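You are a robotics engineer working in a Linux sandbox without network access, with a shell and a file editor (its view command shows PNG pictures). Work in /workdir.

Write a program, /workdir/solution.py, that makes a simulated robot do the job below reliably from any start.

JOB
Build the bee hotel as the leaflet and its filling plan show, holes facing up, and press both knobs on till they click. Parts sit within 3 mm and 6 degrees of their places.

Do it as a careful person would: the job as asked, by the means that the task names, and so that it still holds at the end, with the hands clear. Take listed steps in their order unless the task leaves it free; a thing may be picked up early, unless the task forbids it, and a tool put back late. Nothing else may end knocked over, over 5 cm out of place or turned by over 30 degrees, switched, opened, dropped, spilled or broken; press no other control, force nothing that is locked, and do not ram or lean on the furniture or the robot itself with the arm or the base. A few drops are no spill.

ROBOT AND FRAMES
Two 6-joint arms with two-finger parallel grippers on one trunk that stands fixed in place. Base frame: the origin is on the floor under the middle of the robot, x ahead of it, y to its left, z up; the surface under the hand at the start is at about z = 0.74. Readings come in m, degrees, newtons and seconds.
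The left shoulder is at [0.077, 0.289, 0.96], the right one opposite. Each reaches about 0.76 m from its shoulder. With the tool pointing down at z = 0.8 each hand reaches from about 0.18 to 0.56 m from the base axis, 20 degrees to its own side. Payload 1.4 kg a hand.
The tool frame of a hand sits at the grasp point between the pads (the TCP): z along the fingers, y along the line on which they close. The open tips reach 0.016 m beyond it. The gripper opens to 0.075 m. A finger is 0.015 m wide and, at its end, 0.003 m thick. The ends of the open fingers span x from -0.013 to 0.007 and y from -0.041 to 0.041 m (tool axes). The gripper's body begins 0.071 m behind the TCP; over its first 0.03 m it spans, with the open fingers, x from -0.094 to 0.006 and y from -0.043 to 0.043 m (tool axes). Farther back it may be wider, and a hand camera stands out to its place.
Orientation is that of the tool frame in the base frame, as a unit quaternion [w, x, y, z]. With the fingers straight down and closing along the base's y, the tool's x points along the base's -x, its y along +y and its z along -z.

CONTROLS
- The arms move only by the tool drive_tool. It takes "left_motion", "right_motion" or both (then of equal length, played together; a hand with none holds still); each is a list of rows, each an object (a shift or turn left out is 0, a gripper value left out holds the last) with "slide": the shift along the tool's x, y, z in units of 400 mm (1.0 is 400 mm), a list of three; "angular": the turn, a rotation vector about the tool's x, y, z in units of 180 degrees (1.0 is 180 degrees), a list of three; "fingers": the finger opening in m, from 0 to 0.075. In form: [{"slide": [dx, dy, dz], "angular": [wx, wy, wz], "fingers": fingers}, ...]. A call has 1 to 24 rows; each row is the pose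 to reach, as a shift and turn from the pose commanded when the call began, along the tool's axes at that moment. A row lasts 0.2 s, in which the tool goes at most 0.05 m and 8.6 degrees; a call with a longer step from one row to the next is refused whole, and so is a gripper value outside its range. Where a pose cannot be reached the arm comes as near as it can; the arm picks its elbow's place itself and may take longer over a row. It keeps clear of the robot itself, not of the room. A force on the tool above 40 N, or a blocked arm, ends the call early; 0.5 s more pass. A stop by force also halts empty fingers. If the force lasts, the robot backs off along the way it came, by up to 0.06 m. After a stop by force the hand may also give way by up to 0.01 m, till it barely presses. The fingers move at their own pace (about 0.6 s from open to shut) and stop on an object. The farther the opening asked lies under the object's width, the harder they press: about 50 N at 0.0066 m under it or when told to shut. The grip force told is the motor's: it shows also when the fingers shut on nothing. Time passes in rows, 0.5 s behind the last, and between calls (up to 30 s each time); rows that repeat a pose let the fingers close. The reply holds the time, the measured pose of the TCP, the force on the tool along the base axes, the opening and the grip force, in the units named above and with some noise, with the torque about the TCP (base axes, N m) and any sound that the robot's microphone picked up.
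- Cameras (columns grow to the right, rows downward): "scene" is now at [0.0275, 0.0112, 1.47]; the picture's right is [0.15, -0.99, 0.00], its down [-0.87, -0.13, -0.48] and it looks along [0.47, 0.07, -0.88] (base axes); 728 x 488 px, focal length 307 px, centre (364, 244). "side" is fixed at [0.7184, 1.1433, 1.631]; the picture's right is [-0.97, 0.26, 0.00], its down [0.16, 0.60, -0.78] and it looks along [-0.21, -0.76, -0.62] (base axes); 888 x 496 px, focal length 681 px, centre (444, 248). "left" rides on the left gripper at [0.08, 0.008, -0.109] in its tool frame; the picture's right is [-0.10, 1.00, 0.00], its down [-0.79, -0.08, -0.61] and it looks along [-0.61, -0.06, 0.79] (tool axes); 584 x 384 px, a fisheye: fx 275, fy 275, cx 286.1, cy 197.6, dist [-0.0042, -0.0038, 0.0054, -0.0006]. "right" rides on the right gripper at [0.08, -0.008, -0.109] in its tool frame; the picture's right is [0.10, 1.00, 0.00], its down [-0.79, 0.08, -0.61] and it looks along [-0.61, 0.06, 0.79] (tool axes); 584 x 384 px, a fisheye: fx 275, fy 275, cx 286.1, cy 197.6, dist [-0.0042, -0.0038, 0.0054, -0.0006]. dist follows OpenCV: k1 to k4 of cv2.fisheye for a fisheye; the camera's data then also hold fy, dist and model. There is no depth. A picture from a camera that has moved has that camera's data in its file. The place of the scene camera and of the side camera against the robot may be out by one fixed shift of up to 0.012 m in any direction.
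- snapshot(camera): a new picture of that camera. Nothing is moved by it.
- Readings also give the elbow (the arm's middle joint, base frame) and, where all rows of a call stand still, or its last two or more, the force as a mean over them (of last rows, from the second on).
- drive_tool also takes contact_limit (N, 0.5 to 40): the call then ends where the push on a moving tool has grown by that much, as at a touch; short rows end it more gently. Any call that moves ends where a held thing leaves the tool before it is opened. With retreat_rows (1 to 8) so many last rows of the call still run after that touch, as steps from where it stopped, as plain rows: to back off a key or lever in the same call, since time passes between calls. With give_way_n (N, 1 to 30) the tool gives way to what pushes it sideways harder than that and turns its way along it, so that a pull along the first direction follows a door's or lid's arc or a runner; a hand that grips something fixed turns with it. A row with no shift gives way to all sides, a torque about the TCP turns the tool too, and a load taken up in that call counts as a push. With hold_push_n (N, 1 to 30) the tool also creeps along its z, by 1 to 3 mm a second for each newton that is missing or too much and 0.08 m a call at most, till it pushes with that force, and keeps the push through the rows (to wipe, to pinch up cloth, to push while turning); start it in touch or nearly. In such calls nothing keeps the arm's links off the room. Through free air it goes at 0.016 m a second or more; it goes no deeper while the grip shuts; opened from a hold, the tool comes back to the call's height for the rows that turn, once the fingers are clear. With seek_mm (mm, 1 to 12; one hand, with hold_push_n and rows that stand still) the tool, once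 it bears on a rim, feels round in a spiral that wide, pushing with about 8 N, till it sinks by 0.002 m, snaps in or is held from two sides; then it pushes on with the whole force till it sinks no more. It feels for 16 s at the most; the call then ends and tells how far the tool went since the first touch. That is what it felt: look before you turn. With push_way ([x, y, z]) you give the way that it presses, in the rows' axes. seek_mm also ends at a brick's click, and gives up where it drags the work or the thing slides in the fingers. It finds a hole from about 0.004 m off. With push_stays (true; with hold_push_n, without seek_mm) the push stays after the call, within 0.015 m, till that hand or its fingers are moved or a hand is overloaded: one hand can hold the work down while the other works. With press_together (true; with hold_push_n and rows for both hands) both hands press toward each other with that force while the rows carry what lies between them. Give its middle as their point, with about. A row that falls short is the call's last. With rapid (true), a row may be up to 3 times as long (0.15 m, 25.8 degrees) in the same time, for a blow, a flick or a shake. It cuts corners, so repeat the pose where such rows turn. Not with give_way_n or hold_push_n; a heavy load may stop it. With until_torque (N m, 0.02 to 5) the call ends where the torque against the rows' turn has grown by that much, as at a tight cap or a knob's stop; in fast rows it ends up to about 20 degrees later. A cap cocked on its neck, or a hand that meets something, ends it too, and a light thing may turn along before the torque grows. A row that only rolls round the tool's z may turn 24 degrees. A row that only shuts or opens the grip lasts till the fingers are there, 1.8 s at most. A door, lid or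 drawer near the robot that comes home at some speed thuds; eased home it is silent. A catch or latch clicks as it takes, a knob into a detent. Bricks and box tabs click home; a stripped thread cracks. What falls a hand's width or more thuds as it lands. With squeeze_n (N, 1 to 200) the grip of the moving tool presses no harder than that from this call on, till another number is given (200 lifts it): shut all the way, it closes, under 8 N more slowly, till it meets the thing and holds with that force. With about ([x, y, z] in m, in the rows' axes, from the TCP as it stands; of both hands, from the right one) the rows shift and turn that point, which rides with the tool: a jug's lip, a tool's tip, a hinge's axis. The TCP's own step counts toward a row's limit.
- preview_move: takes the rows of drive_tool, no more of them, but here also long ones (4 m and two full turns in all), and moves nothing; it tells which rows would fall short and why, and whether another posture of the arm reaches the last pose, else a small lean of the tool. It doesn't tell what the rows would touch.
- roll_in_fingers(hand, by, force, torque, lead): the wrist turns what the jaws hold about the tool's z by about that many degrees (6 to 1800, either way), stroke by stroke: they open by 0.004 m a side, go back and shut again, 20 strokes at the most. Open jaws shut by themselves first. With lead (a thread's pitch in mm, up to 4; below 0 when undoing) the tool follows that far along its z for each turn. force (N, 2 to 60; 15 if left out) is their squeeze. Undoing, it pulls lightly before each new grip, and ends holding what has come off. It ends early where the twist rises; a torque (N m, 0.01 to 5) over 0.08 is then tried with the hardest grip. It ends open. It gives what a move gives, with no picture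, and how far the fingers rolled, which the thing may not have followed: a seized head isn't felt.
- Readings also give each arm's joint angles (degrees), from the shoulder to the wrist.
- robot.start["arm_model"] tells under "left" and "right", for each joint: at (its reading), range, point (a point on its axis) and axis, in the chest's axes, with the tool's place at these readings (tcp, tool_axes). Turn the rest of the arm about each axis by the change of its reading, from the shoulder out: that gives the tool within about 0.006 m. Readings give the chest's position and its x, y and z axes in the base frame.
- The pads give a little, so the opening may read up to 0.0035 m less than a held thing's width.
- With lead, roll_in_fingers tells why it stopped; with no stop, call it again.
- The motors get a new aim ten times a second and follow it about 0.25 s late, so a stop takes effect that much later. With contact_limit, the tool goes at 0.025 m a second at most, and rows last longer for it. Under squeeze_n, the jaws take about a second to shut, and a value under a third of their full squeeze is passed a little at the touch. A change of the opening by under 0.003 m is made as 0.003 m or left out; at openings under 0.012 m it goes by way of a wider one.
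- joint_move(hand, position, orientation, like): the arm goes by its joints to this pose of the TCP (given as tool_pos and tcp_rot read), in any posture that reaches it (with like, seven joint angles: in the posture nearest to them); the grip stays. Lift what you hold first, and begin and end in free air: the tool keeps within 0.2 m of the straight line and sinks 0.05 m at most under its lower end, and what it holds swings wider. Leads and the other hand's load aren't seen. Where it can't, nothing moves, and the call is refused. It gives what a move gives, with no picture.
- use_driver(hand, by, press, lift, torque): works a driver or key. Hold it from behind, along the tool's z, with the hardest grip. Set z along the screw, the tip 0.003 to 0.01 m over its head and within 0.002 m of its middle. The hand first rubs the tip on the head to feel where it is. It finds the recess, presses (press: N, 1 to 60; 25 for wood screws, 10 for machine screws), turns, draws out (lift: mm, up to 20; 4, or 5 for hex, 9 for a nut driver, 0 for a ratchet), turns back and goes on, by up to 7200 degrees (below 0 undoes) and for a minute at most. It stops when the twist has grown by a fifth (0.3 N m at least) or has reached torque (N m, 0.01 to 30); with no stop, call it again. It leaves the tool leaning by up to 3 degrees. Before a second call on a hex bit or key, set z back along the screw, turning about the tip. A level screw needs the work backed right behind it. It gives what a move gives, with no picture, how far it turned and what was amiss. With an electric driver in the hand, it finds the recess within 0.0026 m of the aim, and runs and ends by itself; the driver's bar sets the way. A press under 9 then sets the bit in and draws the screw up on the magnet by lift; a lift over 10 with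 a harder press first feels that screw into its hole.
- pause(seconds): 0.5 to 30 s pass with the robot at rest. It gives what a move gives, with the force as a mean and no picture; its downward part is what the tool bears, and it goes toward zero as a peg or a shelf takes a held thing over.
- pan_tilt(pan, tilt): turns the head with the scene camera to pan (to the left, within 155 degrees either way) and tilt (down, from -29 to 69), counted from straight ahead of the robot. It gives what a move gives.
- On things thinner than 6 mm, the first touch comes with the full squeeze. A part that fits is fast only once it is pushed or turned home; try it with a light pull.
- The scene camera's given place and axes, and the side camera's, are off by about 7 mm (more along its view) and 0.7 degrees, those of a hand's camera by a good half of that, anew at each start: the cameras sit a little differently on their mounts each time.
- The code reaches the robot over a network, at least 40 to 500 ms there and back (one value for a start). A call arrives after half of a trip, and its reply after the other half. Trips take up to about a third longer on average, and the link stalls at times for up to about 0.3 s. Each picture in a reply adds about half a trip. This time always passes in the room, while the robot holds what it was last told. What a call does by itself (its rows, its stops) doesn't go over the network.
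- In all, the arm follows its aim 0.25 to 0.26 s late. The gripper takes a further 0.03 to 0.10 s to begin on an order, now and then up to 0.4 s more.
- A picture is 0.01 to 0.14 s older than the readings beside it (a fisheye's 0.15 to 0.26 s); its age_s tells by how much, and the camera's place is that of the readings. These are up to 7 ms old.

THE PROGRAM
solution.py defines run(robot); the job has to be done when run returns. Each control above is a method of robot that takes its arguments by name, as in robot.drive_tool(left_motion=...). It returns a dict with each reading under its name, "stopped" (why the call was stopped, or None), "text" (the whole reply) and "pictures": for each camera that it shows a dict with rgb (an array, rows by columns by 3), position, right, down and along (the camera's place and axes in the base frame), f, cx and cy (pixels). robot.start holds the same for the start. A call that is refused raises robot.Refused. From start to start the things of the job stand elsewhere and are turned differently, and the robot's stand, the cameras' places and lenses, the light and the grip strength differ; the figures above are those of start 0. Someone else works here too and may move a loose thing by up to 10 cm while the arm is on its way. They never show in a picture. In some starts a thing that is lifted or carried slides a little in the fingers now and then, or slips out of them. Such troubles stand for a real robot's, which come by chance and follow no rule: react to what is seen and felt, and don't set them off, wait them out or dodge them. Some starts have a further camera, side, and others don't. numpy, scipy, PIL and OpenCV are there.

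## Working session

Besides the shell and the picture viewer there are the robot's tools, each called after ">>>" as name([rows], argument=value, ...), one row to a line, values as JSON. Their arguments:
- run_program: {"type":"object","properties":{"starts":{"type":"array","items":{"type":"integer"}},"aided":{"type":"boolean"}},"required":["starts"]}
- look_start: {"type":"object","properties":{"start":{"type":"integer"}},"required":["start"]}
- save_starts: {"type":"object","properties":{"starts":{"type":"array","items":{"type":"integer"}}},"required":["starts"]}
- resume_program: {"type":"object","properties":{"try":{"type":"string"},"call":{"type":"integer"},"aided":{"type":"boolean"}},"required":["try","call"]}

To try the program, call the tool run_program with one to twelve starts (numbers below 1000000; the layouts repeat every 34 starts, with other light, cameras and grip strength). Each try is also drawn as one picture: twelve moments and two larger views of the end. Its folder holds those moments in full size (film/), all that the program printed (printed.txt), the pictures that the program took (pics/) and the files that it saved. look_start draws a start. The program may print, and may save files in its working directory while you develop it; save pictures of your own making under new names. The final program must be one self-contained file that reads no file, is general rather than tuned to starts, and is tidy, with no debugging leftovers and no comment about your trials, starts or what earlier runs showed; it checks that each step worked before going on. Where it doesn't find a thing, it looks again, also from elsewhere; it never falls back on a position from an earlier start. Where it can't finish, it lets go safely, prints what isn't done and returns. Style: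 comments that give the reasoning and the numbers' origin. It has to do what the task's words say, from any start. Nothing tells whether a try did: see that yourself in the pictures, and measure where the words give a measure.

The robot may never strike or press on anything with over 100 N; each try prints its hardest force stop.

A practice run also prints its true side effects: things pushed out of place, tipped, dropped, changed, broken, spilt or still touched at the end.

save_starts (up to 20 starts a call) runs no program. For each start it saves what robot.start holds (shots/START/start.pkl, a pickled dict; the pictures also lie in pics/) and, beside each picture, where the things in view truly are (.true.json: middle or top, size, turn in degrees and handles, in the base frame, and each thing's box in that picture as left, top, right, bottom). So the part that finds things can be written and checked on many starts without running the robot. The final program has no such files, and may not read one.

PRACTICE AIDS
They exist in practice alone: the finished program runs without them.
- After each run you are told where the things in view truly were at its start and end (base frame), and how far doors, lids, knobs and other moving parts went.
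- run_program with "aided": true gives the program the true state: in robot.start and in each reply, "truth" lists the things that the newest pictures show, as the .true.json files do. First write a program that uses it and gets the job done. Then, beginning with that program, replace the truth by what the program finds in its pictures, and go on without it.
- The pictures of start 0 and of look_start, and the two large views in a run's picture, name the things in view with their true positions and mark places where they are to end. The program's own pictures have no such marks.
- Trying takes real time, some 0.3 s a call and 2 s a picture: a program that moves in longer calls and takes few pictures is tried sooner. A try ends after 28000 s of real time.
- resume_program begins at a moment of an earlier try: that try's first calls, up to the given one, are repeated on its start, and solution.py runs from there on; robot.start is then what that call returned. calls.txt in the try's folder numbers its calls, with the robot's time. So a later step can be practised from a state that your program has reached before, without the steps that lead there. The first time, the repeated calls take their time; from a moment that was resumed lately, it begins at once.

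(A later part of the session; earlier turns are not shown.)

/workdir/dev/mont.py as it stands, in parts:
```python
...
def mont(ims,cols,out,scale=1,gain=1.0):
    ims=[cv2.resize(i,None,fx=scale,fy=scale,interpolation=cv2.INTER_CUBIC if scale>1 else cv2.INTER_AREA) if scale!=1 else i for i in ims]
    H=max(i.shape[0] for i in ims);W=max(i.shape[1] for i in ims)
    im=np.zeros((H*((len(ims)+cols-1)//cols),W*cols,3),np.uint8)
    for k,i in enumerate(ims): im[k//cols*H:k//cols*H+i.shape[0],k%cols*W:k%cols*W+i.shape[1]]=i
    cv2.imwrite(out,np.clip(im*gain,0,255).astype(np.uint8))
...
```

```bash
cd /workdir; cat src/00_head.py src/10_geometry.py src/20_kin.py
```

```text
"""Builds the bee hotel."""

import cv2
import numpy as np
from scipy.spatial.transform import Rotation

DEG = np.pi / 180
MM = 0.001


# ---------------------------------------------------------------------------------------------
# Rigid motions.  A pose is a 4 x 4 matrix; a small motion is (shift, rotation vector).
# ---------------------------------------------------------------------------------------------

def unit(v):
    v = np.asarray(v, float)
    return v / (np.linalg.norm(v, axis=-1, keepdims=True) + 1e-12)


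def turn(axis, angle):
    """Rotation matrices about axis 0, 1 or 2, for one angle or an array of them."""
    c, s = np.cos(angle), np.sin(angle)
    i, j = (axis + 1) % 3, (axis + 2) % 3
    R = np.zeros(np.shape(angle) + (3, 3))
    R[..., axis, axis] = 1
    R[..., i, i], R[..., j, j], R[..., i, j], R[..., j, i] = c, c, -s, s
    return R


def pose(p=(0, 0, 0), R=np.eye(3)):
    p, R = np.asarray(p, float), np.asarray(R, float)
    T = np.zeros(np.broadcast_shapes(p.shape[:-1], R.shape[:-2]) + (4, 4))
    T[..., :3, :3], T[..., :3, 3], T[..., 3, 3] = R, p, 1
    return T


def inv(T):
    R = np.swapaxes(T[..., :3, :3], -1, -2)
    return pose(-(R @ T[..., :3, 3:])[..., 0], R)


def put(T, points):
    return np.asarray(points) @ np.swapaxes(T[..., :3, :3], -1, -2) + (
        T[..., None, :3, 3] if T.ndim > 2 else T[:3, 3])


def motion(d):
    return pose(d[..., :3], Rotation.from_rotvec(d[..., 3:]).as_matrix())


def motion_of(T):
    return np.r_[T[:3, 3], Rotation.from_matrix(T[:3, :3]).as_rotvec()]


def blend(A, B, t):
    """The pose a fraction t of the straight way from A to B."""
    w = Rotation.from_matrix(B[:3, :3] @ A[:3, :3].T).as_rotvec()
    return pose(A[:3, 3] + t * (B[:3, 3] - A[:3, 3]), Rotation.from_rotvec(t * w).as_matrix() @ A[:3, :3])


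def spread(T, shifts, turns):
    """Covariance of small motions in the outer frame, from deviations along T's own axes."""
    A = np.zeros((6, 6))
    A[:3, :3] = A[3:, 3:] = T[:3, :3]
    A[:3, 3:] = np.cross(T[:3, 3], T[:3, :3].T).T
    A = A * np.r_[np.broadcast_to(shifts, 3), np.broadcast_to(turns, 3)]
    return A @ A.T


def yaw_of(T):
    return np.arctan2(T[1, 0], T[0, 0])


def wrap(angle, period=2 * np.pi):
    return (angle + period / 2) % period - period / 2


def shifted(T, v):
    return pose(v) @ T


# ---------------------------------------------------------------------------------------------
# Kinematics.  Lengths and ranges are those of robot.start["arm_model"], turned to the posture
# "upper arm up, forearm ahead, fingers down", from which the six angles q are counted here:
# base yaw, three parallel pitches, a sideways swing of the wrist and the hand's roll.
# ---------------------------------------------------------------------------------------------

SIDE = {"left": 1, "right": -1}
DOWN = np.diag([-1.0, 1.0, -1.0])               # the tool's axes with the fingers straight down
SHOULDER_OUT, UPPER_ARM, WRIST_DROP = 0.02, 0.264, 0.074
FOREARM = np.array([0.245, 0.0, 0.06])
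WRIST_TO_TCP = np.array([-0.044, 0.0, -0.1663])
# The elbow is straight at -76 degrees; it is kept 12 degrees short of that.  The other ranges
# keep 4 degrees in hand for the lead that friction asks for.
Q_LOW = np.array([-140, -60, -64, -170, -80, -114]) * DEG
Q_HIGH = np.array([140, 110, 75, -5, 80, 114]) * DEG


def arm_base(hand):
    return np.array([0.06, 0.3 * SIDE[hand], 0.96])


def forward(hand, q):
    pitch = np.cumsum(q[..., 1:4], axis=-1)
    reach = (turn(1, pitch[..., 0])[..., 2] * UPPER_ARM + turn(1, pitch[..., 1]) @ FOREARM
             - turn(1, pitch[..., 2])[..., 2] * WRIST_DROP + [SHOULDER_OUT, 0, 0])
    yaw = turn(2, q[..., 0])
    R = yaw @ turn(1, pitch[..., 2]) @ turn(0, q[..., 4]) @ turn(2, q[..., 5])
    return pose(arm_base(hand) + (yaw @ reach[..., None])[..., 0] + R @ WRIST_TO_TCP, R @ DOWN)


def inverse(hand, T):
    """Angles (elbow up) for tool poses T.  A pose too far off comes out with a straight elbow."""
    R = T[..., :3, :3] @ DOWN
    wrist = T[..., :3, 3] - R @ WRIST_TO_TCP - arm_base(hand)
    yaw = np.arctan2(wrist[..., 1], wrist[..., 0])
    M = turn(2, -yaw) @ R
    pitch = np.arctan2(M[..., 0, 2], M[..., 2, 2])
    out = np.hypot(wrist[..., 0], wrist[..., 1]) - SHOULDER_OUT + WRIST_DROP * np.sin(pitch)
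    up = wrist[..., 2] + WRIST_DROP * np.cos(pitch)
    fore = np.linalg.norm(FOREARM)
    bend = np.arccos(np.clip((out ** 2 + up ** 2 - UPPER_ARM ** 2 - fore ** 2) / (2 * UPPER_ARM * fore), -1, 1))
    shoulder = np.arctan2(out, up) - np.arctan2(fore * np.sin(bend), UPPER_ARM + fore * np.cos(bend))
    elbow = bend - np.arctan2(FOREARM[0], FOREARM[2])
    return np.stack([yaw, shoulder, elbow, pitch - shoulder - elbow,
                     -np.arcsin(np.clip(M[..., 1, 2], -1, 1)), np.arctan2(M[..., 1, 0], M[..., 1, 1])], -1)


def slack(q):
    """How far the angles are from the nearest end of their ranges; below 0 is out of reach."""
    return np.minimum(q - Q_LOW, Q_HIGH - q).min(-1)


def tool_turned(yaw, pitch):
    """Fingers down, turned by yaw, then swung forward (away from the hand's camera) by pitch."""
    return turn(2, yaw) @ turn(1, -np.asarray(pitch)) @ DOWN
```

```bash
cd /workdir; cat dev/fit0.py dev/cam0.py dev/house0.py dev/all0.py dev/collect.py dev/rec.py dev/mont.py
```

```text
def unit(v): v=np.asarray(v,float); return v/(np.linalg.norm(v,axis=-1,keepdims=True)+1e-12)
def pose(p=(0,0,0),R=np.eye(3)):
    T=np.eye(4);T[:3,:3]=R;T[:3,3]=p;return T
def inv(T): return pose(-T[:3,:3].T@T[:3,3],T[:3,:3].T)
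def put(T,P): return P@T[:3,:3].T+T[:3,3]
def exp6(d): return pose(d[:3],Rot.from_rotvec(d[3:]).as_matrix())
def log6(T): return np.r_[T[:3,3],Rot.from_matrix(T[:3,:3]).as_rotvec()]
def skew(v): return np.array([[0,-v[2],v[1]],[v[2],0,-v[0]],[-v[1],v[0],0]])
def adj(T):
    A=np.zeros((6,6));A[:3,:3]=A[3:,3:]=T[:3,:3];A[:3,3:]=skew(T[:3,3])@T[:3,:3];return A
class Prism:
    def __init__(s,poly,z0,z1,stuff='wood',sharp=True):
        poly=np.array(poly,float);e=np.roll(poly,-1,0)-poly
        if e[0,0]*e[1,1]-e[0,1]*e[1,0]<0: poly=poly[::-1];e=np.roll(poly,-1,0)-poly
        n=unit(np.c_[e[:,1],-e[:,0],0*e[:,0]]);up=np.array([0,0,1.]);s.stuff=stuff
        s.planes=np.vstack([np.c_[n,-(n[:,:2]*poly).sum(1)],[0,0,1,-z1],[0,0,-1,z0]])
        s.edges=[]
        for i in range(len(poly) if sharp else 0):
            a,b=poly[i],poly[(i+1)%len(poly)]
            s.edges+=[(np.r_[a,z1],np.r_[b,z1],n[i],up),(np.r_[a,z0],np.r_[b,z0],n[i],-up),(np.r_[a,z0],np.r_[a,z1],n[i],n[i-1])]
def box(x0,x1,y0,y1,z0,z1,stuff='wood'): return Prism([(x0,y0),(x1,y0),(x1,y1),(x0,y1)],z0,z1,stuff)
def planes_of(solids):
    m=max(len(s.planes) for s in solids)
    return np.array([np.vstack([s.planes]+[s.planes[-1:]]*(m-len(s.planes))) for s in solids])
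def blocked(planes,eye,P,eps=3e-4):
    a=planes[...,:3]@eye+planes[...,3]+eps; d=np.einsum('smk,nk->nsm',planes[...,:3],P-eye)
    with np.errstate(divide='ignore',invalid='ignore'): t=-a/d
    t0=np.where(d<0,t,0).max(2);t1=np.where(d>=0,t,1).min(2)
    return (np.maximum(t0,0)<np.minimum(t1,1)).any(1)
class Model:
    def __init__(s,solids,marks=(),rounds=(),step=0.004,like=None):
        s.planes=planes_of(solids);s.rounds=rounds
        E=[e+(k,) for k,so in enumerate(solids) for e in so.edges]+[(np.array(a),np.array(b),np.array([0,0,1.]),np.array([0,0,1.]),-1) for a,b in marks]
        A,B,N1,N2,own=[np.array(x) for x in zip(*E)]
        if like is None:
            L=np.linalg.norm(B-A,axis=1);n=np.maximum(1,np.round(L/step)).astype(int)
            i=np.repeat(np.arange(len(E)),n);t=np.concatenate([(np.arange(k)+.5)/k for k in n])
            P=A[i]+(B-A)[i]*t[:,None]
            st=np.array([so.stuff for so in solids]+[''])
            def inside(Q):
                m=((np.einsum('smk,nk->nsm',s.planes[...,:3],Q)+s.planes[...,3])<0).all(2)
                return np.where(m.any(1),m.argmax(1),-1)
            e=4e-4;a=inside(P+e*(N1-N2)[i]);b=inside(P+e*(N2-N1)[i]);c=inside(P+e*(N1+N2)[i]);me=st[own[i]]
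            keep=(own[i]<0)|((c<0)&(st[a]!=me)&(st[b]!=me))|((st[c]!=me)&(c>=0)&((a<0)|(b<0)))
            s.i,s.t=i[keep],t[keep]
        else: s.i,s.t=like.i,like.t
        s.P=A[s.i]+(B-A)[s.i]*s.t[:,None];s.T=unit(B-A)[s.i];s.N1=N1[s.i];s.N2=N2[s.i]
    def samples(s,eye):
        P=[s.P];T=[s.T];ok=[((s.N1*(eye-s.P)).sum(1)>0)|((s.N2*(eye-s.P)).sum(1)>0)]
        for (cx,cy),prof,rims in s.rounds:
            r,z,nr,nz=np.array(prof).T if len(prof) else np.zeros((4,0));dx,dy=eye[0]-cx,eye[1]-cy;d=np.hypot(dx,dy);f0=np.arctan2(dy,dx)
            c=(r+nz/nr*(z-eye[2]))/d
            for sg in(1,-1):
                f=f0+sg*np.arccos(np.clip(c,-1,1));p=np.c_[cx+r*np.cos(f),cy+r*np.sin(f),z];n=np.c_[nr*np.cos(f),nr*np.sin(f),nz]
                P.append(p);T.append(unit(np.cross(n,p-eye)));ok.append(np.abs(c)<1)
            for r,z,nz,n in rims:
                f=np.arange(n)*2*np.pi/n;N=np.c_[np.cos(f),np.sin(f),0*f];p=N*r+[cx,cy,z]
                P.append(p);T.append(np.c_[-np.sin(f),np.cos(f),0*f]);ok.append(((N*(eye-p)).sum(1)>0)|(nz*(eye[2]-z)>0))
        return np.vstack(P),np.vstack(T),np.concatenate(ok)
class Pic(Cam):
    def __init__(s,d):
        Cam.__init__(s,d);s.T=pose(s.p,s.R);s.p=np.zeros(3);s.R=np.eye(3)
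        s.img=cv2.GaussianBlur(s.rgb.astype(np.float32),(0,0),0.7)
        H,W=s.rgb.shape[:2];s.ok=np.zeros((H,W),bool);s.ok[4:-4,4:-4]=True
        if s.fish:
            v,u=np.mgrid[:H,:W];s.ok&=np.hypot(u-s.c[0],v-s.c[1])<280
    def valid(s,uv):
        u=np.clip(np.round(uv).astype(int),0,np.array(s.ok.shape[::-1])-1);return s.ok[u[...,1],u[...,0]]
    def lin(s,X,Tn):
        uv=s.proj(X);D=np.stack([(s.proj(X+1e-5*e)-uv)/1e-5 for e in np.eye(3)],-1)
        t=np.einsum('nij,nj->ni',D,Tn);t=unit(t);n=np.c_[-t[:,1],t[:,0]]
        J=np.concatenate([D,np.cross(X[:,None,:],D)],2)
        return uv,t,n,J
    def profile(s,uv,t,n,R,half=2):
        a=np.arange(-R-1,R+1.01,0.5);b=np.arange(-half,half+1)
        Q=(uv[:,None,None]+n[:,None,None]*a[None,None,:,None]+t[:,None,None]*b[None,:,None,None]).astype(np.float32).reshape(len(uv),-1,2)
        I=cv2.remap(s.img,Q[...,0],Q[...,1],cv2.INTER_LINEAR).reshape(len(uv),len(b),len(a),3).mean(1)
        g=I[:,2:]-I[:,:-2]
        return a[1:-1],np.linalg.norm(g,axis=2)
    def edges(s,uv,t,n,R,sig):
        a,g=s.profile(uv,t,n,R)
        l,c,r=g[:,:-2],g[:,1:-1],g[:,2:];a=a[1:-1]
        sc=np.where((c>l)&(c>=r),c/(c+12)*np.exp(-.5*(a/sig)**2),0);k=sc.argmax(1);i=np.arange(len(k))
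        l,c,r=l[i,k],c[i,k],r[i,k]
        return a[k]+0.25*(l-r)/np.minimum(l-2*c+r,-1e-6),np.where(sc[i,k]>0,c,0)
    def field(s,blur):
        if not hasattr(s,'G'):
            im=cv2.GaussianBlur(s.img,(0,0),0.8);gx=cv2.Sobel(im,cv2.CV_32F,1,0)/8;gy=cv2.Sobel(im,cv2.CV_32F,0,1)/8
            xx,xy,yy=(gx*gx).sum(2),(gx*gy).sum(2),(gy*gy).sum(2);m=np.sqrt(xx+yy);ang=np.arctan2(2*xy,xx-yy)/2
            m=m/(m+5);s.G=[m*np.cos(ang-k*np.pi/8)**8 for k in range(8)];s.F={}
        if blur not in s.F:
            F=np.array([cv2.GaussianBlur(g,(0,0),blur)-cv2.GaussianBlur(g,(0,0),blur*2+4) for g in s.G]);s.F[blur]=F*s.ok
        return s.F[blur]
def seen(pic,model,T,others=()):
    eye=inv(T)[:3,3];P,Tn,ok=model.samples(eye)
    X=put(T,P);ok&=pic.valid(pic.proj(X))&(np.linalg.norm(np.cross(Tn,unit(P-eye)),axis=1)>0.25)
    ok[ok]=~blocked(model.planes,eye,P[ok])
    for m,To in others:
        Ti=inv(To);ok[ok]=~blocked(m.planes,Ti[:3,3],put(Ti,X[ok]),-1e-3)
    return X,Tn@T[:3,:3].T,ok
def search(pic,model,T,C,others=(),n=4000):
    X,Tn,ok=seen(pic,model,T,others);X,Tn=X[ok],Tn[ok];k=max(1,len(X)//300);X,Tn=X[::k],Tn[::k]
    uv,t,nn,J=pic.lin(X,Tn);b=np.round(np.arctan2(nn[:,1],nn[:,0])/(np.pi/8)).astype(int)%8
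    L=np.linalg.cholesky(C);JL=J@L;rng=np.random.default_rng(0);H,W=pic.ok.shape
    M=np.einsum('nij,nik->jk',JL,JL)/len(X);w,V=np.linalg.eigh(M);px=np.sqrt(np.maximum(w,1e-9))
    Z=rng.normal(size=(n,6))*np.where(px>4,1.2,0.3)@V.T
    for blur in(5,3,2,1):
        F=pic.field(blur);Q=put_all(pic,X,Z@L.T)
        u=np.clip(Q[...,0]+.5,0,W-1).astype(int);v=np.clip(Q[...,1]+.5,0,H-1).astype(int)
        sc=F[b,v,u].mean(1);sc=sc*(1-0.01*(Z**2).sum(1));top=np.argsort(-sc)[:30];best=Z[top[0]]
        Z=np.vstack([Z[top],np.repeat(Z[top],40,0)+rng.normal(size=(1200,6))*np.minimum(0.6,0.45*blur/px)@V.T])
    return exp6(L@best)@T
def put_all(pic,X,D):
    R=Rot.from_rotvec(D[:,3:]).as_matrix().astype(np.float32)
    return pic.proj(np.einsum('kij,nj->kni',R,X.astype(np.float32))+D[:,None,:3])
def refine(pic,model,T,T0,C,others=(),plan=(4,3,2,1.5,1,1)):
    W0=np.linalg.inv(C)
    for sig in plan:
        X,Tn,ok=seen(pic,model,T,others);uv,t,n,J=pic.lin(X[ok],Tn[ok]);J=np.einsum('ni,nij->nj',n,J)
        r,g=pic.edges(uv,t,n,int(2*sig+2),1.5*sig);w0=g**2/(g**2+36);d=np.zeros(6);e0=log6(T0@inv(T))
        for _ in range(4):
            w=w0/(1+((r-J@d)/(0.5*sig))**2)**2/1.5**2;Hm=J.T@(J*w[:,None]);d=np.linalg.solve(Hm+W0,J.T@(w*r)+W0@e0)
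        T=exp6(d)@T;r=r-J@d
    return T,Hm,dict(ok=ok,uv=uv,n=n,r=r,g=g,q=np.mean((np.abs(r)<1)&(g>4)))
class Cam:
    def __init__(s,d):
        s.p=np.array(d['position'],float); M=np.array([d['right'],d['down'],d['along']],float).T
        u,_,v=np.linalg.svd(M); s.R=u@v
        s.f=d['f'];s.fy=d.get('fy',s.f);s.c=np.array([d['cx'],d['cy']]);s.k=np.array(d['dist']) if 'dist' in d else None
        s.fish=d.get('model')=='fisheye'; s.rgb=d.get('rgb')
    def proj(s,P):
        X=(np.asarray(P,float)-s.p)@s.R
        if not s.fish: return X[...,:2]/X[...,2:]*[s.f,s.fy]+s.c
        r=np.hypot(X[...,0],X[...,1])+1e-12;t=np.arctan2(r,X[...,2]);t2=t*t;k=s.k
        td=t*(1+t2*(k[0]+t2*(k[1]+t2*(k[2]+t2*k[3]))))
        return X[...,:2]*(td/r)[...,None]*[s.f,s.fy]+s.c
    def ray(s,uv):
        x=(np.asarray(uv,float)-s.c)/[s.f,s.fy]
        if not s.fish: d=np.concatenate([x,np.ones_like(x[...,:1])],-1)
        else:
            td=np.linalg.norm(x,axis=-1)+1e-12;t=td.copy();k=s.k
            for _ in range(5):
                t2=t*t;t=td/(1+t2*(k[0]+t2*(k[1]+t2*(k[2]+t2*k[3]))))
            d=np.concatenate([x*(np.sin(t)/td)[...,None],np.cos(t)[...,None]],-1)
        d=d@s.R.T; return d/np.linalg.norm(d,axis=-1,keepdims=True)
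    def onz(s,uv,z):
        d=s.ray(uv); return s.p+d*((z-s.p[2])/d[...,2])[...,None]
def tri(cams,uvs):
    A=np.zeros((3,3));b=np.zeros(3)
    for c,uv in zip(cams,uvs):
        d=c.ray(uv);M=np.eye(3)-np.outer(d,d);A+=M;b+=M@c.p
    return np.linalg.solve(A,b)
HP=dict(ix=.081,iy=.081,ox=.095,oy=.095,top=.068,fl=.008,gx=.029,gw=.0067,gy=.087,px=.011,py0=.095,py1=.117,pz=.1045,pegy=.106,pegr=.004,pegz=.1285,apex=.1527,gz=.064,rt=.008,rz=.074,rl=.128,r0=0.0,rb=.095,sx0=.107,sx1=.137,sw=.0027)
def house(p,like=None):
    globals().update({'_'+k:v for k,v in p.items()})
    S=[box(-_ox,_ox,-_oy,_oy,0,_fl),box(-_ox,-_ix,-_oy,_oy,0,_top),box(_ix,_ox,-_oy,_oy,0,_top),Prism([(_ox,-_oy),(_apex,0),(_ox,_oy)],0,_gz,'gable')];rounds=[]
    for s in(1,-1):
        S+=[box(-_ox,_ox,s*_gy,s*_oy,0,_top),box(-_px,_px,s*_py0,s*_py1,0,_pz)]
        S+=[box(a,b,s*_iy,s*_oy,0,_top) for a,b in((-_ox,-_gx-_gw),(-_gx+_gw,_gx-_gw),(_gx+_gw,_ox))]
        a=np.array([_apex,0]);u=unit([_rb-_apex,s*.093]);n=np.array([abs(u[1]),s*abs(u[0])])
        S.append(Prism([a+u*_r0,a+u*_rl,a+u*_rl+n*_rt,a+u*_r0+n*_rt],0,_rz,'green'))
        f=np.arange(6)*np.pi/3;S.append(Prism(np.c_[np.cos(f),np.sin(f)]*_pegr+[0,s*_pegy],_pz,_pegz,'peg',False))
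        rounds.append(((0,s*_pegy),[(_pegr,z,1,0) for z in np.linspace(_pz+.003,_pegz-.004,5)]+[(_pegr-.002+.002*np.cos(a),_pegz-.002+.002*np.sin(a),np.cos(a),np.sin(a)) for a in(.4,.8,1.1,1.3)],[]))
    c=[(_sx0,-_sw,_gz),(_sx1,-_sw,_gz),(_sx1,_sw,_gz),(_sx0,_sw,_gz)]
    return Model(S,[(c[i],c[i-1]) for i in range(4)],rounds,like=like)
for f in 'base0 kin0 cam0 fit0 house0 zoom'.split(): exec(open(f'/workdir/dev/{f}.py').read())
import glob,sys,json
sys.path.insert(0,'/workdir/dev'); from mont import mont
np.set_printoptions(precision=4,suppress=True,linewidth=170)
def logof(n): return pickle.load(open(glob.glob(f'/workdir/runs/{n:03d}*')[0]+'/log.pkl','rb'))
def gmask(pic):
    g=pic.img;m=(g.max(2)<115)&(g.max(2)-g.min(2)<16);m[:140]=False
    m=cv2.morphologyEx(m.astype(np.uint8),cv2.MORPH_OPEN,np.ones((5,5)));pic.ok&=cv2.dilate(m,np.ones((9,9)))==0;pic.ok[325:]=False
def over(pic,info,s=1.5):
    good=(np.abs(info['r'])<1)&(info['g']>4);H,W=pic.ok.shape
    return zoom(pic.rgb,0,0,W,H,s,[(info['uv'][good],(0,255,0)),(info['uv'][~good],(0,0,255))],0,pic.fish)
def bundle(build,P,views,free,plan=(3,3,2,2,1.5,1,1,1),prior=0.002):
    """views: list of [pic,T,(others)]; build(P,like)"""
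    P=dict(P);P0=dict(P)
    for sig in plan:
        M=build(P);Ms=[build({**P,k:P[k]+1e-5},M) for k in free];n=len(free)
        H=np.eye(n)/prior**2;b=np.array([P0[k]-P[k] for k in free])/prior**2;st=[];qs=[]
        for v in views:
            pic,T=v[:2];oth=v[2] if len(v)>2 else()
            T,_,info=refine(pic,M,T,T,np.diag([.003]*3+[.02]*3)**2,oth,plan=(sig,));v[1]=T;qs.append(info['q'])
            X,Tn,ok=seen(pic,M,T,oth);uv,t,nn,J=pic.lin(X[ok],Tn[ok]);J=np.einsum('ni,nij->nj',nn,J)
            r,g=pic.edges(uv,t,nn,int(2*sig+2),1.5*sig);w=g**2/(g**2+36)/(1+(r/(0.8*sig))**2)**2
            eye=inv(T)[:3,3];K=np.array([((put(T,m.samples(eye)[0][ok])-X[ok])*J[:,:3]).sum(1)/1e-5 for m in Ms]).T
            A=J.T@(J*w[:,None])+np.diag([1/.01**2]*3+[1/.05**2]*3);B=J.T@(K*w[:,None]);Ai=np.linalg.inv(A);a=J.T@(w*r)
            H+=K.T@(K*w[:,None])-B.T@Ai@B;b+=K.T@(w*r)-B.T@Ai@a;st.append((Ai,a,B))
        d=np.linalg.solve(H,b)
        for k,x in zip(free,d):P[k]+=x
        for v,(Ai,a,B) in zip(views,st): v[1]=exp6(Ai@(a-B@d))@v[1]
    sd=np.sqrt(np.diag(np.linalg.inv(H)))
    print('q %.3f'%np.mean(qs),' '.join(f'{k}={P[k]*1000:.2f}({s*1000:.2f})' for k,s in zip(free,sd)))
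    return P
def truth(s):
    th={}
    for f in glob.glob(f'/workdir/shots/{s}/pics/*.true.json'):
        for t in json.load(open(f))['things']: th[(t['name'],tuple(t['centre']))]=t
    return list(th.values())
def shot(s): return pickle.load(open(f'/workdir/shots/{s}/start.pkl','rb'))
def quat(R):
    x,y,z,w=Rotation.from_matrix(R).as_quat(); return [float(w),float(x),float(y),float(z)]
class A:
    def __init__(s,robot,h):
        s.r=robot;s.h=h;s.take(robot.start);T=shifted(forward(h,s.q),[-0.01,0,0.01])
        s.take(robot.joint_move(hand=h,position=T[:3,3].tolist(),orientation=quat(T[:3,:3])));s.aim=inverse(h,T);s.goal=s.aim.copy();s.dir=np.zeros(6)
    def take(s,rep):
        w,x,y,z=rep[s.h+'_tcp_rot'];s.q=inverse(s.h,pose(rep[s.h+'_tool_pos'],Rotation.from_quat([x,y,z,w]).as_matrix()));s.rep=rep
    def go(s,q,fingers=None,speed=0.03):
        A0,B=forward(s.h,s.goal),forward(s.h,q);d=q-s.goal
        n=int(np.ceil(max(np.linalg.norm(B[:3,3]-A0[:3,3])/speed*1.3,np.abs(d).max()/(5*DEG),2)*1.6))
        s.dir=np.where(np.abs(d)>0.3*DEG,np.sign(d),s.dir);lead=s.dir*np.array([.3,1,.3,.65,.5,.3])*DEG
        qs=[s.goal+d*(1-np.cos(np.pi*k/n))/2+lead for k in range(1,n+1)];qs.append(qs[-1])
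        for i in range(0,len(qs),24):
            Ti=inv(forward(s.h,s.aim));rows=[]
            for x in qs[i:i+24]:
                m=motion_of(Ti@forward(s.h,x));rows.append({'slide':(m[:3]/.4).tolist(),'angular':(m[3:]/np.pi).tolist()})
                if fingers is not None: rows[-1]['fingers']=fingers
            s.take(s.r.drive_tool(**{s.h+'_motion':rows}));s.aim=x
            if s.rep['stopped']: print('STOP',s.rep['stopped'])
        s.goal=q;s.r.log[-1].update(hand=s.h,goal=q,aim=s.aim,q=s.q,dir=s.dir,d=d)
def run(robot):
    arms={h:A(robot,h) for h in SIDE};rng=np.random.default_rng(1)
    park=lambda h:np.array([100*SIDE[h],-10,5,-10,0,0])*DEG
    for h,a in arms.items(): a.go(park(h))
    robot.pan_tilt(pan=0,tilt=62)
    th=robot.snapshot(camera='scene')['truth']
    def aimat(h,p,yaw,pitch):
        for pt in np.arange(pitch,60*DEG,5*DEG):
            q=inverse(h,pose(p,tool_turned(yaw,pt)))
            if slack(q)>0.05: return q
    for h,a in arms.items():
        mine=[t for t in th if t['centre'][1]*SIDE[h]>0];seen=set()
        a.go(inverse(h,pose([.3,.33*SIDE[h],1.0],tool_turned(0,10*DEG))))
        for t in mine:
            if t['name'] in seen: continue
            seen.add(t['name']);c=np.array(t['centre']);v=c-arm_base(h);yaw=np.arctan2(v[1],v[0])
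            if 'div' in t['name']: yaw=wrap(t['yaw']*DEG,np.pi)%np.pi
            for z in(0.95,max(0.87,t['foot_top_z'][1]+.05)):
                q=aimat(h,[c[0],c[1],z],yaw,rng.uniform(5,25)*DEG)
                if q is not None: a.go(q)
            if q is None: continue
            robot.snapshot(camera=h)
            q=aimat(h,[c[0],c[1],0.95],yaw,15*DEG)
            if q is not None:a.go(q)
        for w,yaw in((.044,0),(.024,-40),(.012,-85),(.075,-10)):
            q=aimat(h,[.44+rng.uniform(-.04,.04),rng.uniform(-.03,.03)-0.03,0.93],yaw*SIDE[h]*DEG,rng.uniform(5,30)*DEG)
            if q is not None: a.go(q,w);robot.snapshot(camera=h)
        a.go(inverse(h,pose([.3,.33*SIDE[h],1.0],tool_turned(0,10*DEG))));a.go(park(h))
    robot.snapshot(camera='scene')


# ---- development only: records every call for offline replay
import pickle as _pk, traceback as _tb, time as _tm
class _Rec:
    def __init__(s, robot):
        s.r = robot; s.start = robot.start; s.Refused = robot.Refused; s.log = []; s.add('start', {}, robot.start); s.t0=_tm.time()
    def add(s, name, kw, rep):
        d = dict(rep); d['pictures'] = {c: {k: v for k, v in p.items() if k != 'rgb'} for c, p in rep.get('pictures', {}).items()}
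        s.log.append(dict(name=name, kw=kw, rep=d))
    def __getattr__(s, name):
        f = getattr(s.r, name)
        def call(**kw):
            try: rep = f(**kw)
            except s.Refused as e:
                s.log.append(dict(name=name, kw=kw, refused=str(e))); raise
            s.add(name, kw, rep); return rep
        return call
_run = run
_REC = None
def run(robot):
    global _REC
    _REC = rec = _Rec(robot)
    try: _run(rec)
    finally:
        _pk.dump(rec.log, open('log.pkl', 'wb'))
import sys,cv2,numpy as np,glob
def mont(ims,cols,out,scale=1,gain=1.0):
    ims=[cv2.resize(i,None,fx=scale,fy=scale,interpolation=cv2.INTER_CUBIC if scale>1 else cv2.INTER_AREA) if scale!=1 else i for i in ims]
    H=max(i.shape[0] for i in ims);W=max(i.shape[1] for i in ims)
    im=np.zeros((H*((len(ims)+cols-1)//cols),W*cols,3),np.uint8)
    for k,i in enumerate(ims): im[k//cols*H:k//cols*H+i.shape[0],k%cols*W:k%cols*W+i.shape[1]]=i
    cv2.imwrite(out,np.clip(im*gain,0,255).astype(np.uint8))
if __name__=='__main__':
    run=glob.glob(f'runs/{sys.argv[1]}*')[0]; ns=eval(sys.argv[2]); cols=int(sys.argv[3]); sc=float(sys.argv[4]) if len(sys.argv)>4 else 1
    ims=[]
    for n in ns:
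        for f in sorted(glob.glob(f'{run}/pics/{n:03d}_*.png')):
            i=cv2.imread(f)
            if 'left' in f or 'right' in f: i=i[::-1,::-1].copy()
            i=np.clip(255*(i/255)**0.75,0,255).astype(np.uint8)
            cv2.putText(i,str(n),(2,16),0,0.55,(0,255,255),1); ims.append(i)
    mont(ims,cols,'tmp/a.png',sc)
```

```bash
cd /workdir; ls runs runs/009_start2 runs/009_start2/pics; cat dev/base0.py dev/zoom.py; python3 - <<'E'
import glob,cv2,numpy as np,sys
sys.path.insert(0,'dev');from mont import mont
ims=[cv2.imread(sorted(glob.glob(f'runs/009_start{s}/pics/*scene.png'))[-2]) for s in (2,3,5,9)]
mont(ims,2,'tmp/a.png')
E
```

```text
runs:
002_start1
004_start16
005_start16
006_start16
007_start16
008_start16
009_start2
009_start22
009_start23
009_start25
009_start26
009_start3
009_start5
009_start9

runs/009_start2:
calls.txt
film
film.png
log.pkl
pics
printed.txt
solution.py

runs/009_start2/pics:
000_left.json
000_left.png
000_right.json
000_right.png
000_scene.json
000_scene.png
000_side.json
000_side.png
010_scene.json
010_scene.png
018_left.json
018_left.png
024_left.json
024_left.png
030_left.json
030_left.png
036_left.json
036_left.png
042_left.json
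042_left.png
046_left.json
046_left.png
048_left.json
048_left.png
051_left.json
051_left.png
054_left.json
054_left.png
067_right.json
067_right.png
072_right.json
072_right.png
077_right.json
077_right.png
081_right.json
081_right.png
084_right.json
084_right.png
086_right.json
086_right.png
090_right.json
090_right.png
096_scene.json
096_scene.png
import numpy as np, cv2, pickle, time
from scipy.spatial.transform import Rotation as Rot

def qmat(q): return Rot.from_quat([q[1],q[2],q[3],q[0]]).as_matrix()
def mquat(R):
    x,y,z,w=Rot.from_matrix(R).as_quat(); return [float(w),float(x),float(y),float(z)]
def rz(d): return Rot.from_euler('z',d,degrees=True).as_matrix()
def ry(d): return Rot.from_euler('y',d,degrees=True).as_matrix()
def rx(d): return Rot.from_euler('x',d,degrees=True).as_matrix()
DOWN=np.diag([-1.,1,-1])
def down(yaw=0,pitch=0): return rz(yaw)@ry(-pitch)@DOWN

class Bot:
    def __init__(s,robot):
        s.r=robot; s.last=robot.start; s.log=[]
        s.cmd={h:s.pose(h) for h in('left','right')}
        s.note('start',robot.start)
    def note(s,tag,rep):
        d={k:v for k,v in rep.items() if k not in('pictures',)}
        d['pics']={c:{k:v for k,v in p.items()} for c,p in rep.get('pictures',{}).items()}
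        d['tag']=tag; d['cmd']={h:(s.cmd[h][0].copy(),s.cmd[h][1].copy()) for h in s.cmd}
        s.log.append(d)
    def save(s): pickle.dump(s.log,open('log.pkl','wb'))
    def pose(s,h): return np.array(s.last[h+'_tool_pos']),qmat(s.last[h+'_tcp_rot'])
    def go(s,h,p,R=None,fingers=None,step=0.04,turn=7,hold=0,**kw):
        p0,R0=s.cmd[h]; p=np.array(p,float); R=R0 if R is None else R
        rv=Rot.from_matrix(R0.T@R).as_rotvec(degrees=True)
        n=max(1,int(np.ceil(max(np.linalg.norm(p-p0)/step,np.linalg.norm(rv)/turn))))
        way=[(p0+(p-p0)*k/n,R0@Rot.from_rotvec(rv*k/n,degrees=True).as_matrix()) for k in range(1,n+1)]+[(p,R)]*hold
        for i in range(0,len(way),24):
            p0,R0=s.cmd[h]; rows=[]
            for q,Q in way[i:i+24]:
                row={'slide':(R0.T@(q-p0)/0.4).tolist(),'angular':(Rot.from_matrix(R0.T@Q).as_rotvec()/np.pi).tolist()}
                if fingers is not None: row['fingers']=fingers
                rows.append(row)
            s.last=s.r.drive_tool(**{h+'_motion':rows},**kw); s.cmd[h]=(q,Q); s.note('go',s.last)
            if s.last['stopped']: print('STOP',s.last['text']); break
        return s.last
    def jm(s,h,p,R,**kw):
        s.last=s.r.joint_move(hand=h,position=list(map(float,p)),orientation=mquat(R),**kw); s.cmd[h]=(np.array(p,float),R); s.note('jm',s.last); return s.last
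    def snap(s,c):
        rep=s.r.snapshot(camera=c); 
        s.note('snap',rep); return rep
    def pause(s,t):
        s.last=s.r.pause(seconds=t); s.note('pause',s.last); return s.last
    def show(s,h):
        p,R=s.pose(h); q,Q=s.cmd[h]
        print(h,'t',s.last['time'],'cmd',q.round(4),'err mm',((p-q)*1000).round(1),'rot',Rot.from_matrix(R@Q.T).as_rotvec(degrees=True).round(2),'F',s.last[h+'_wrist_force'],'w',s.last[h+'_width'],'q',s.last[h+'_joint angles'])
import cv2,numpy as np
def zoom(rgb,x0,y0,x1,y1,s,pts=(),grid=20,flip=False):
    im=cv2.resize(np.ascontiguousarray(rgb[y0:y1,x0:x1,::-1]),None,fx=s,fy=s,interpolation=cv2.INTER_CUBIC)
    im=np.clip(255*(im/255)**0.8,0,255).astype(np.uint8)
    for P,col in pts:
        for u,v in P:
            if np.isfinite(u+v) and abs(u)+abs(v)<3000: cv2.circle(im,(int(((u-x0+.5)*s-.5)*8),int(((v-y0+.5)*s-.5)*8)),7,col,-1,cv2.LINE_AA,3)
    if flip: return im[::-1,::-1].copy()
    if grid:
        for x in range(-(-x0//grid)*grid,x1,grid):
            X=int((x-x0+.5)*s);cv2.line(im,(X,0),(X,8),(0,255,255));cv2.putText(im,str(x),(X-12,20),0,.4,(0,255,255))
        for y in range(-(-y0//grid)*grid,y1,grid):
            Y=int((y-y0+.5)*s);cv2.line(im,(0,Y),(8,Y),(0,255,255));cv2.putText(im,str(y),(10,Y+4),0,.4,(0,255,255))
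    return im
```

View /workdir/tmp/a.png

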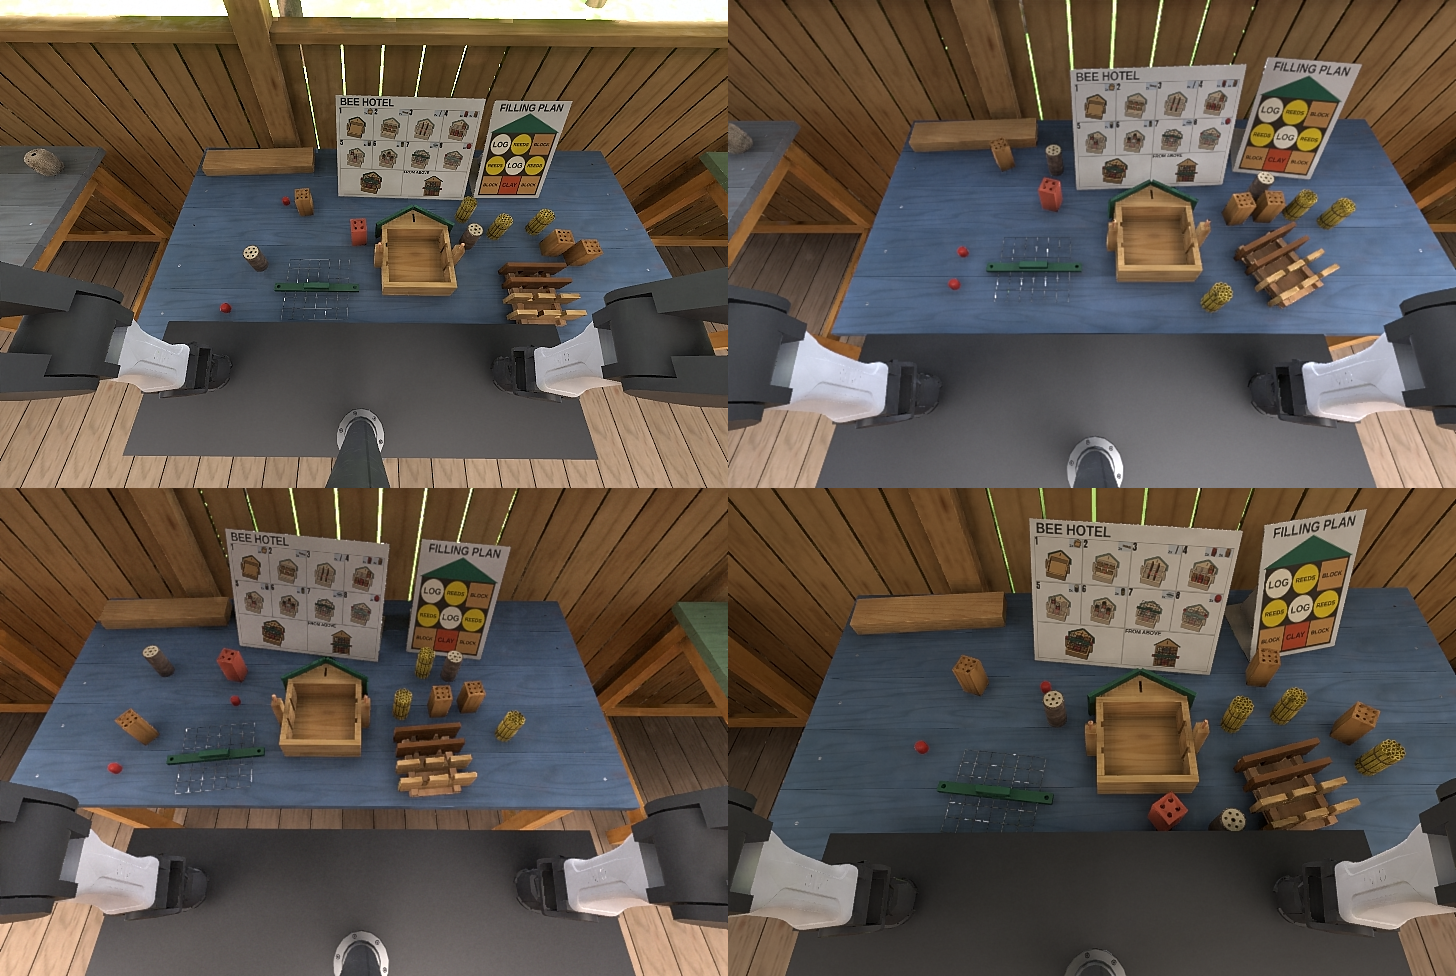

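```bash
cd /workdir; python3 dev/mont.py 009_start2/ "[18,24,30,36,42,46,48,51,54,67,72,77,81,84,86,90]" 4 0.75
```

```text
Traceback (most recent call last):
  File "/workdir/dev/mont.py", line 17, in <module>
    mont(ims,cols,'tmp/a.png',sc)
    ~~~~^^^^^^^^^^^^^^^^^^^^^^^^^
  File "/workdir/dev/mont.py", line 4, in mont
    H=max(i.shape[0] for i in ims);W=max(i.shape[1] for i in ims)
ValueError: max() iterable argument is empty
```

View /workdir/tmp/a.png

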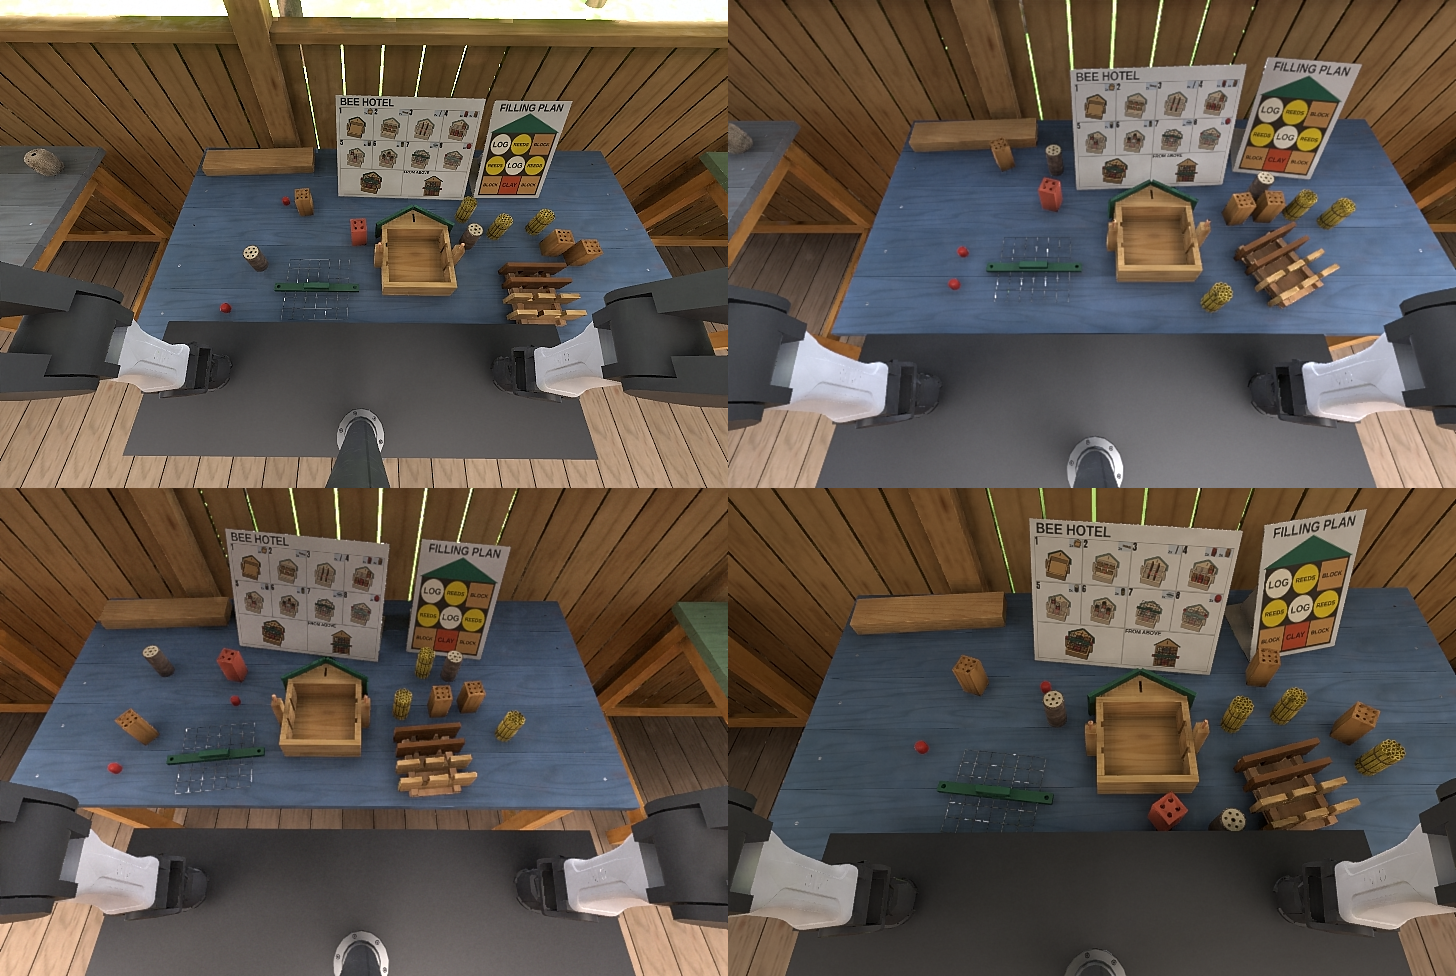

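```bash
cd /workdir; sed -i "s#glob.glob(f'runs/{sys.argv\[1\]}\*')\[0\]#sorted(glob.glob(f'runs/{sys.argv[1]}')+glob.glob(f'runs/{sys.argv[1]}_*'))[0]#" dev/mont.py; python3 dev/mont.py 009_start2 "[18,24,30,36,42,46,48,51,54,67,72,77,81,84,86,90]" 4 0.75
```

```text
(no output)
```

View /workdir/tmp/a.png

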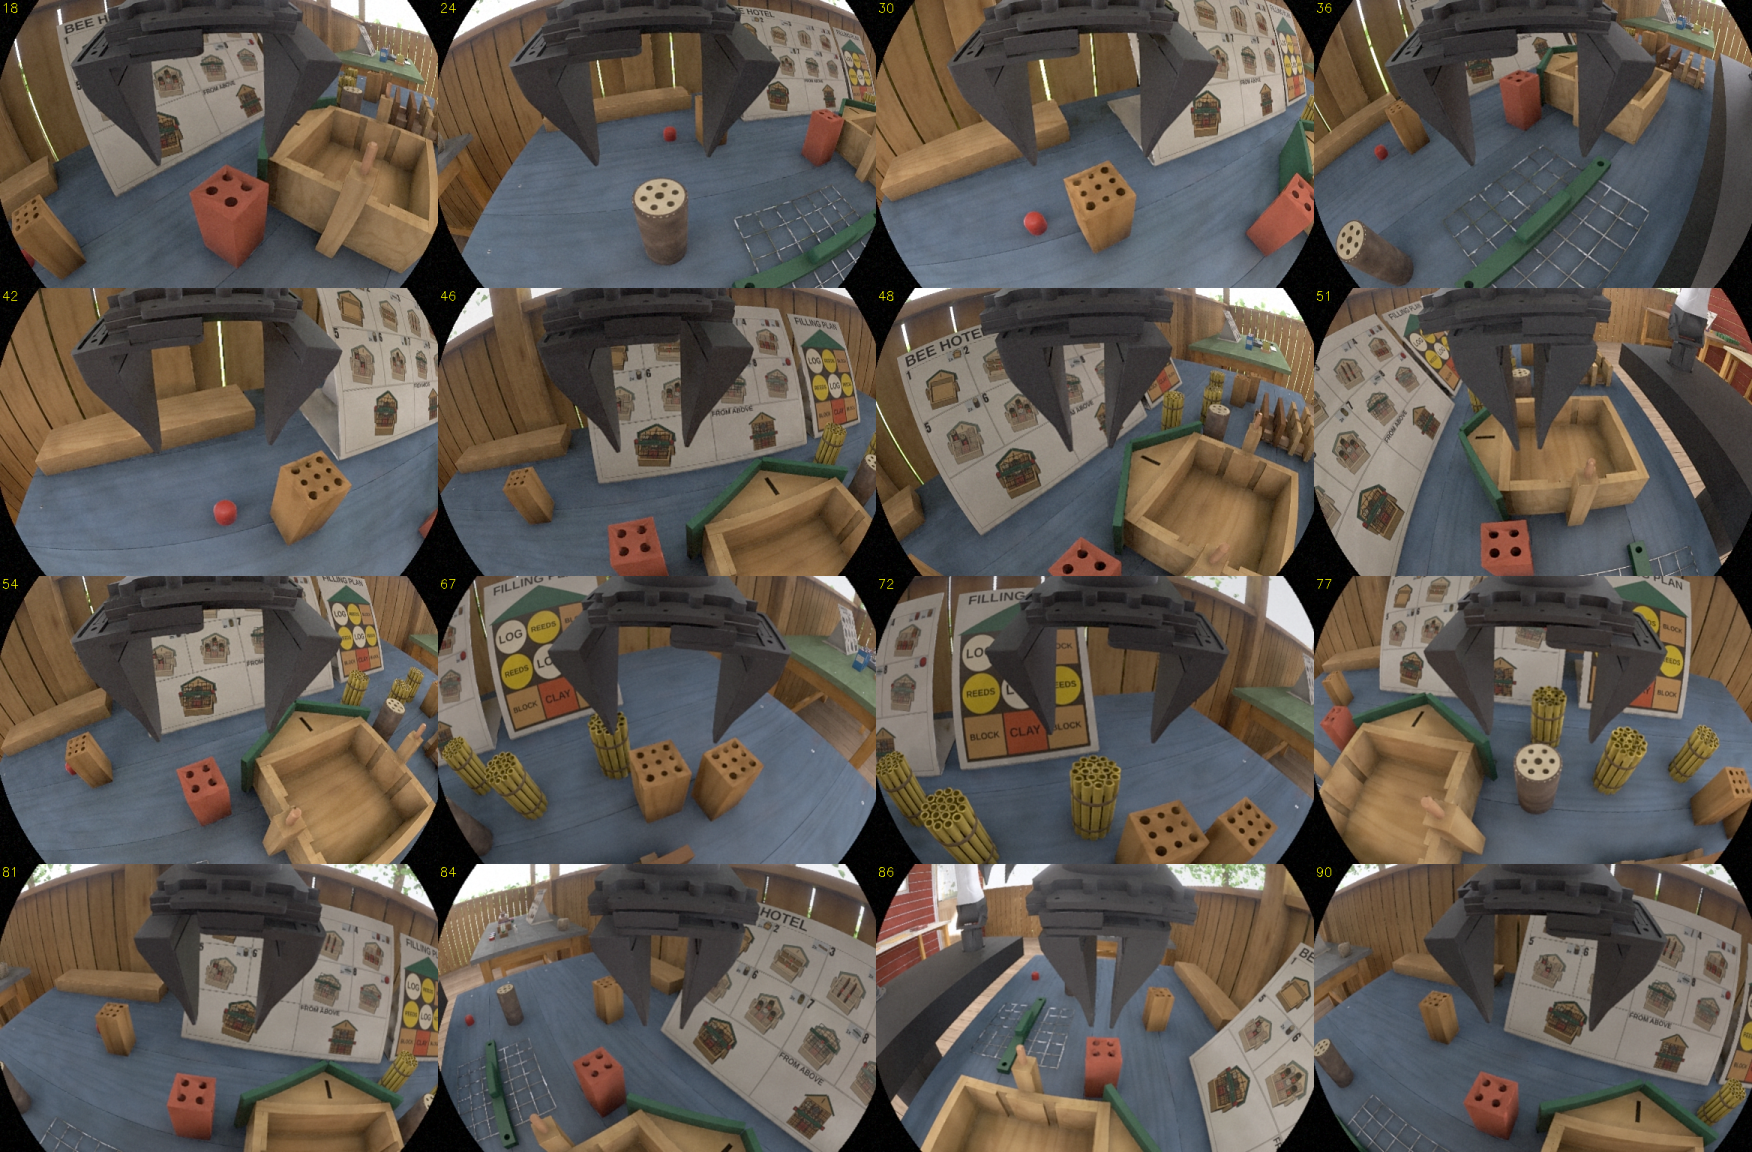

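```bash
cd /workdir; ls runs/006_start16/pics | grep png | tr '\n' ' '; python3 dev/mont.py 006 "range(1,200)" 6 0.5
```

```text
000_left.png 000_right.png 000_scene.png 000_side.png 002_left.png 004_left.png 007_left.png 009_left.png 011_left.png 014_left.png 016_left.png 018_left.png 021_left.png 023_left.png 026_left.png 028_left.png 032_left.png 034_left.png 037_left.png 041_right.png 043_right.png 045_right.png 048_right.png 050_right.png 054_right.png 056_right.png 059_right.png 061_right.png 064_right.png 066_right.png 067_scene.png 
```

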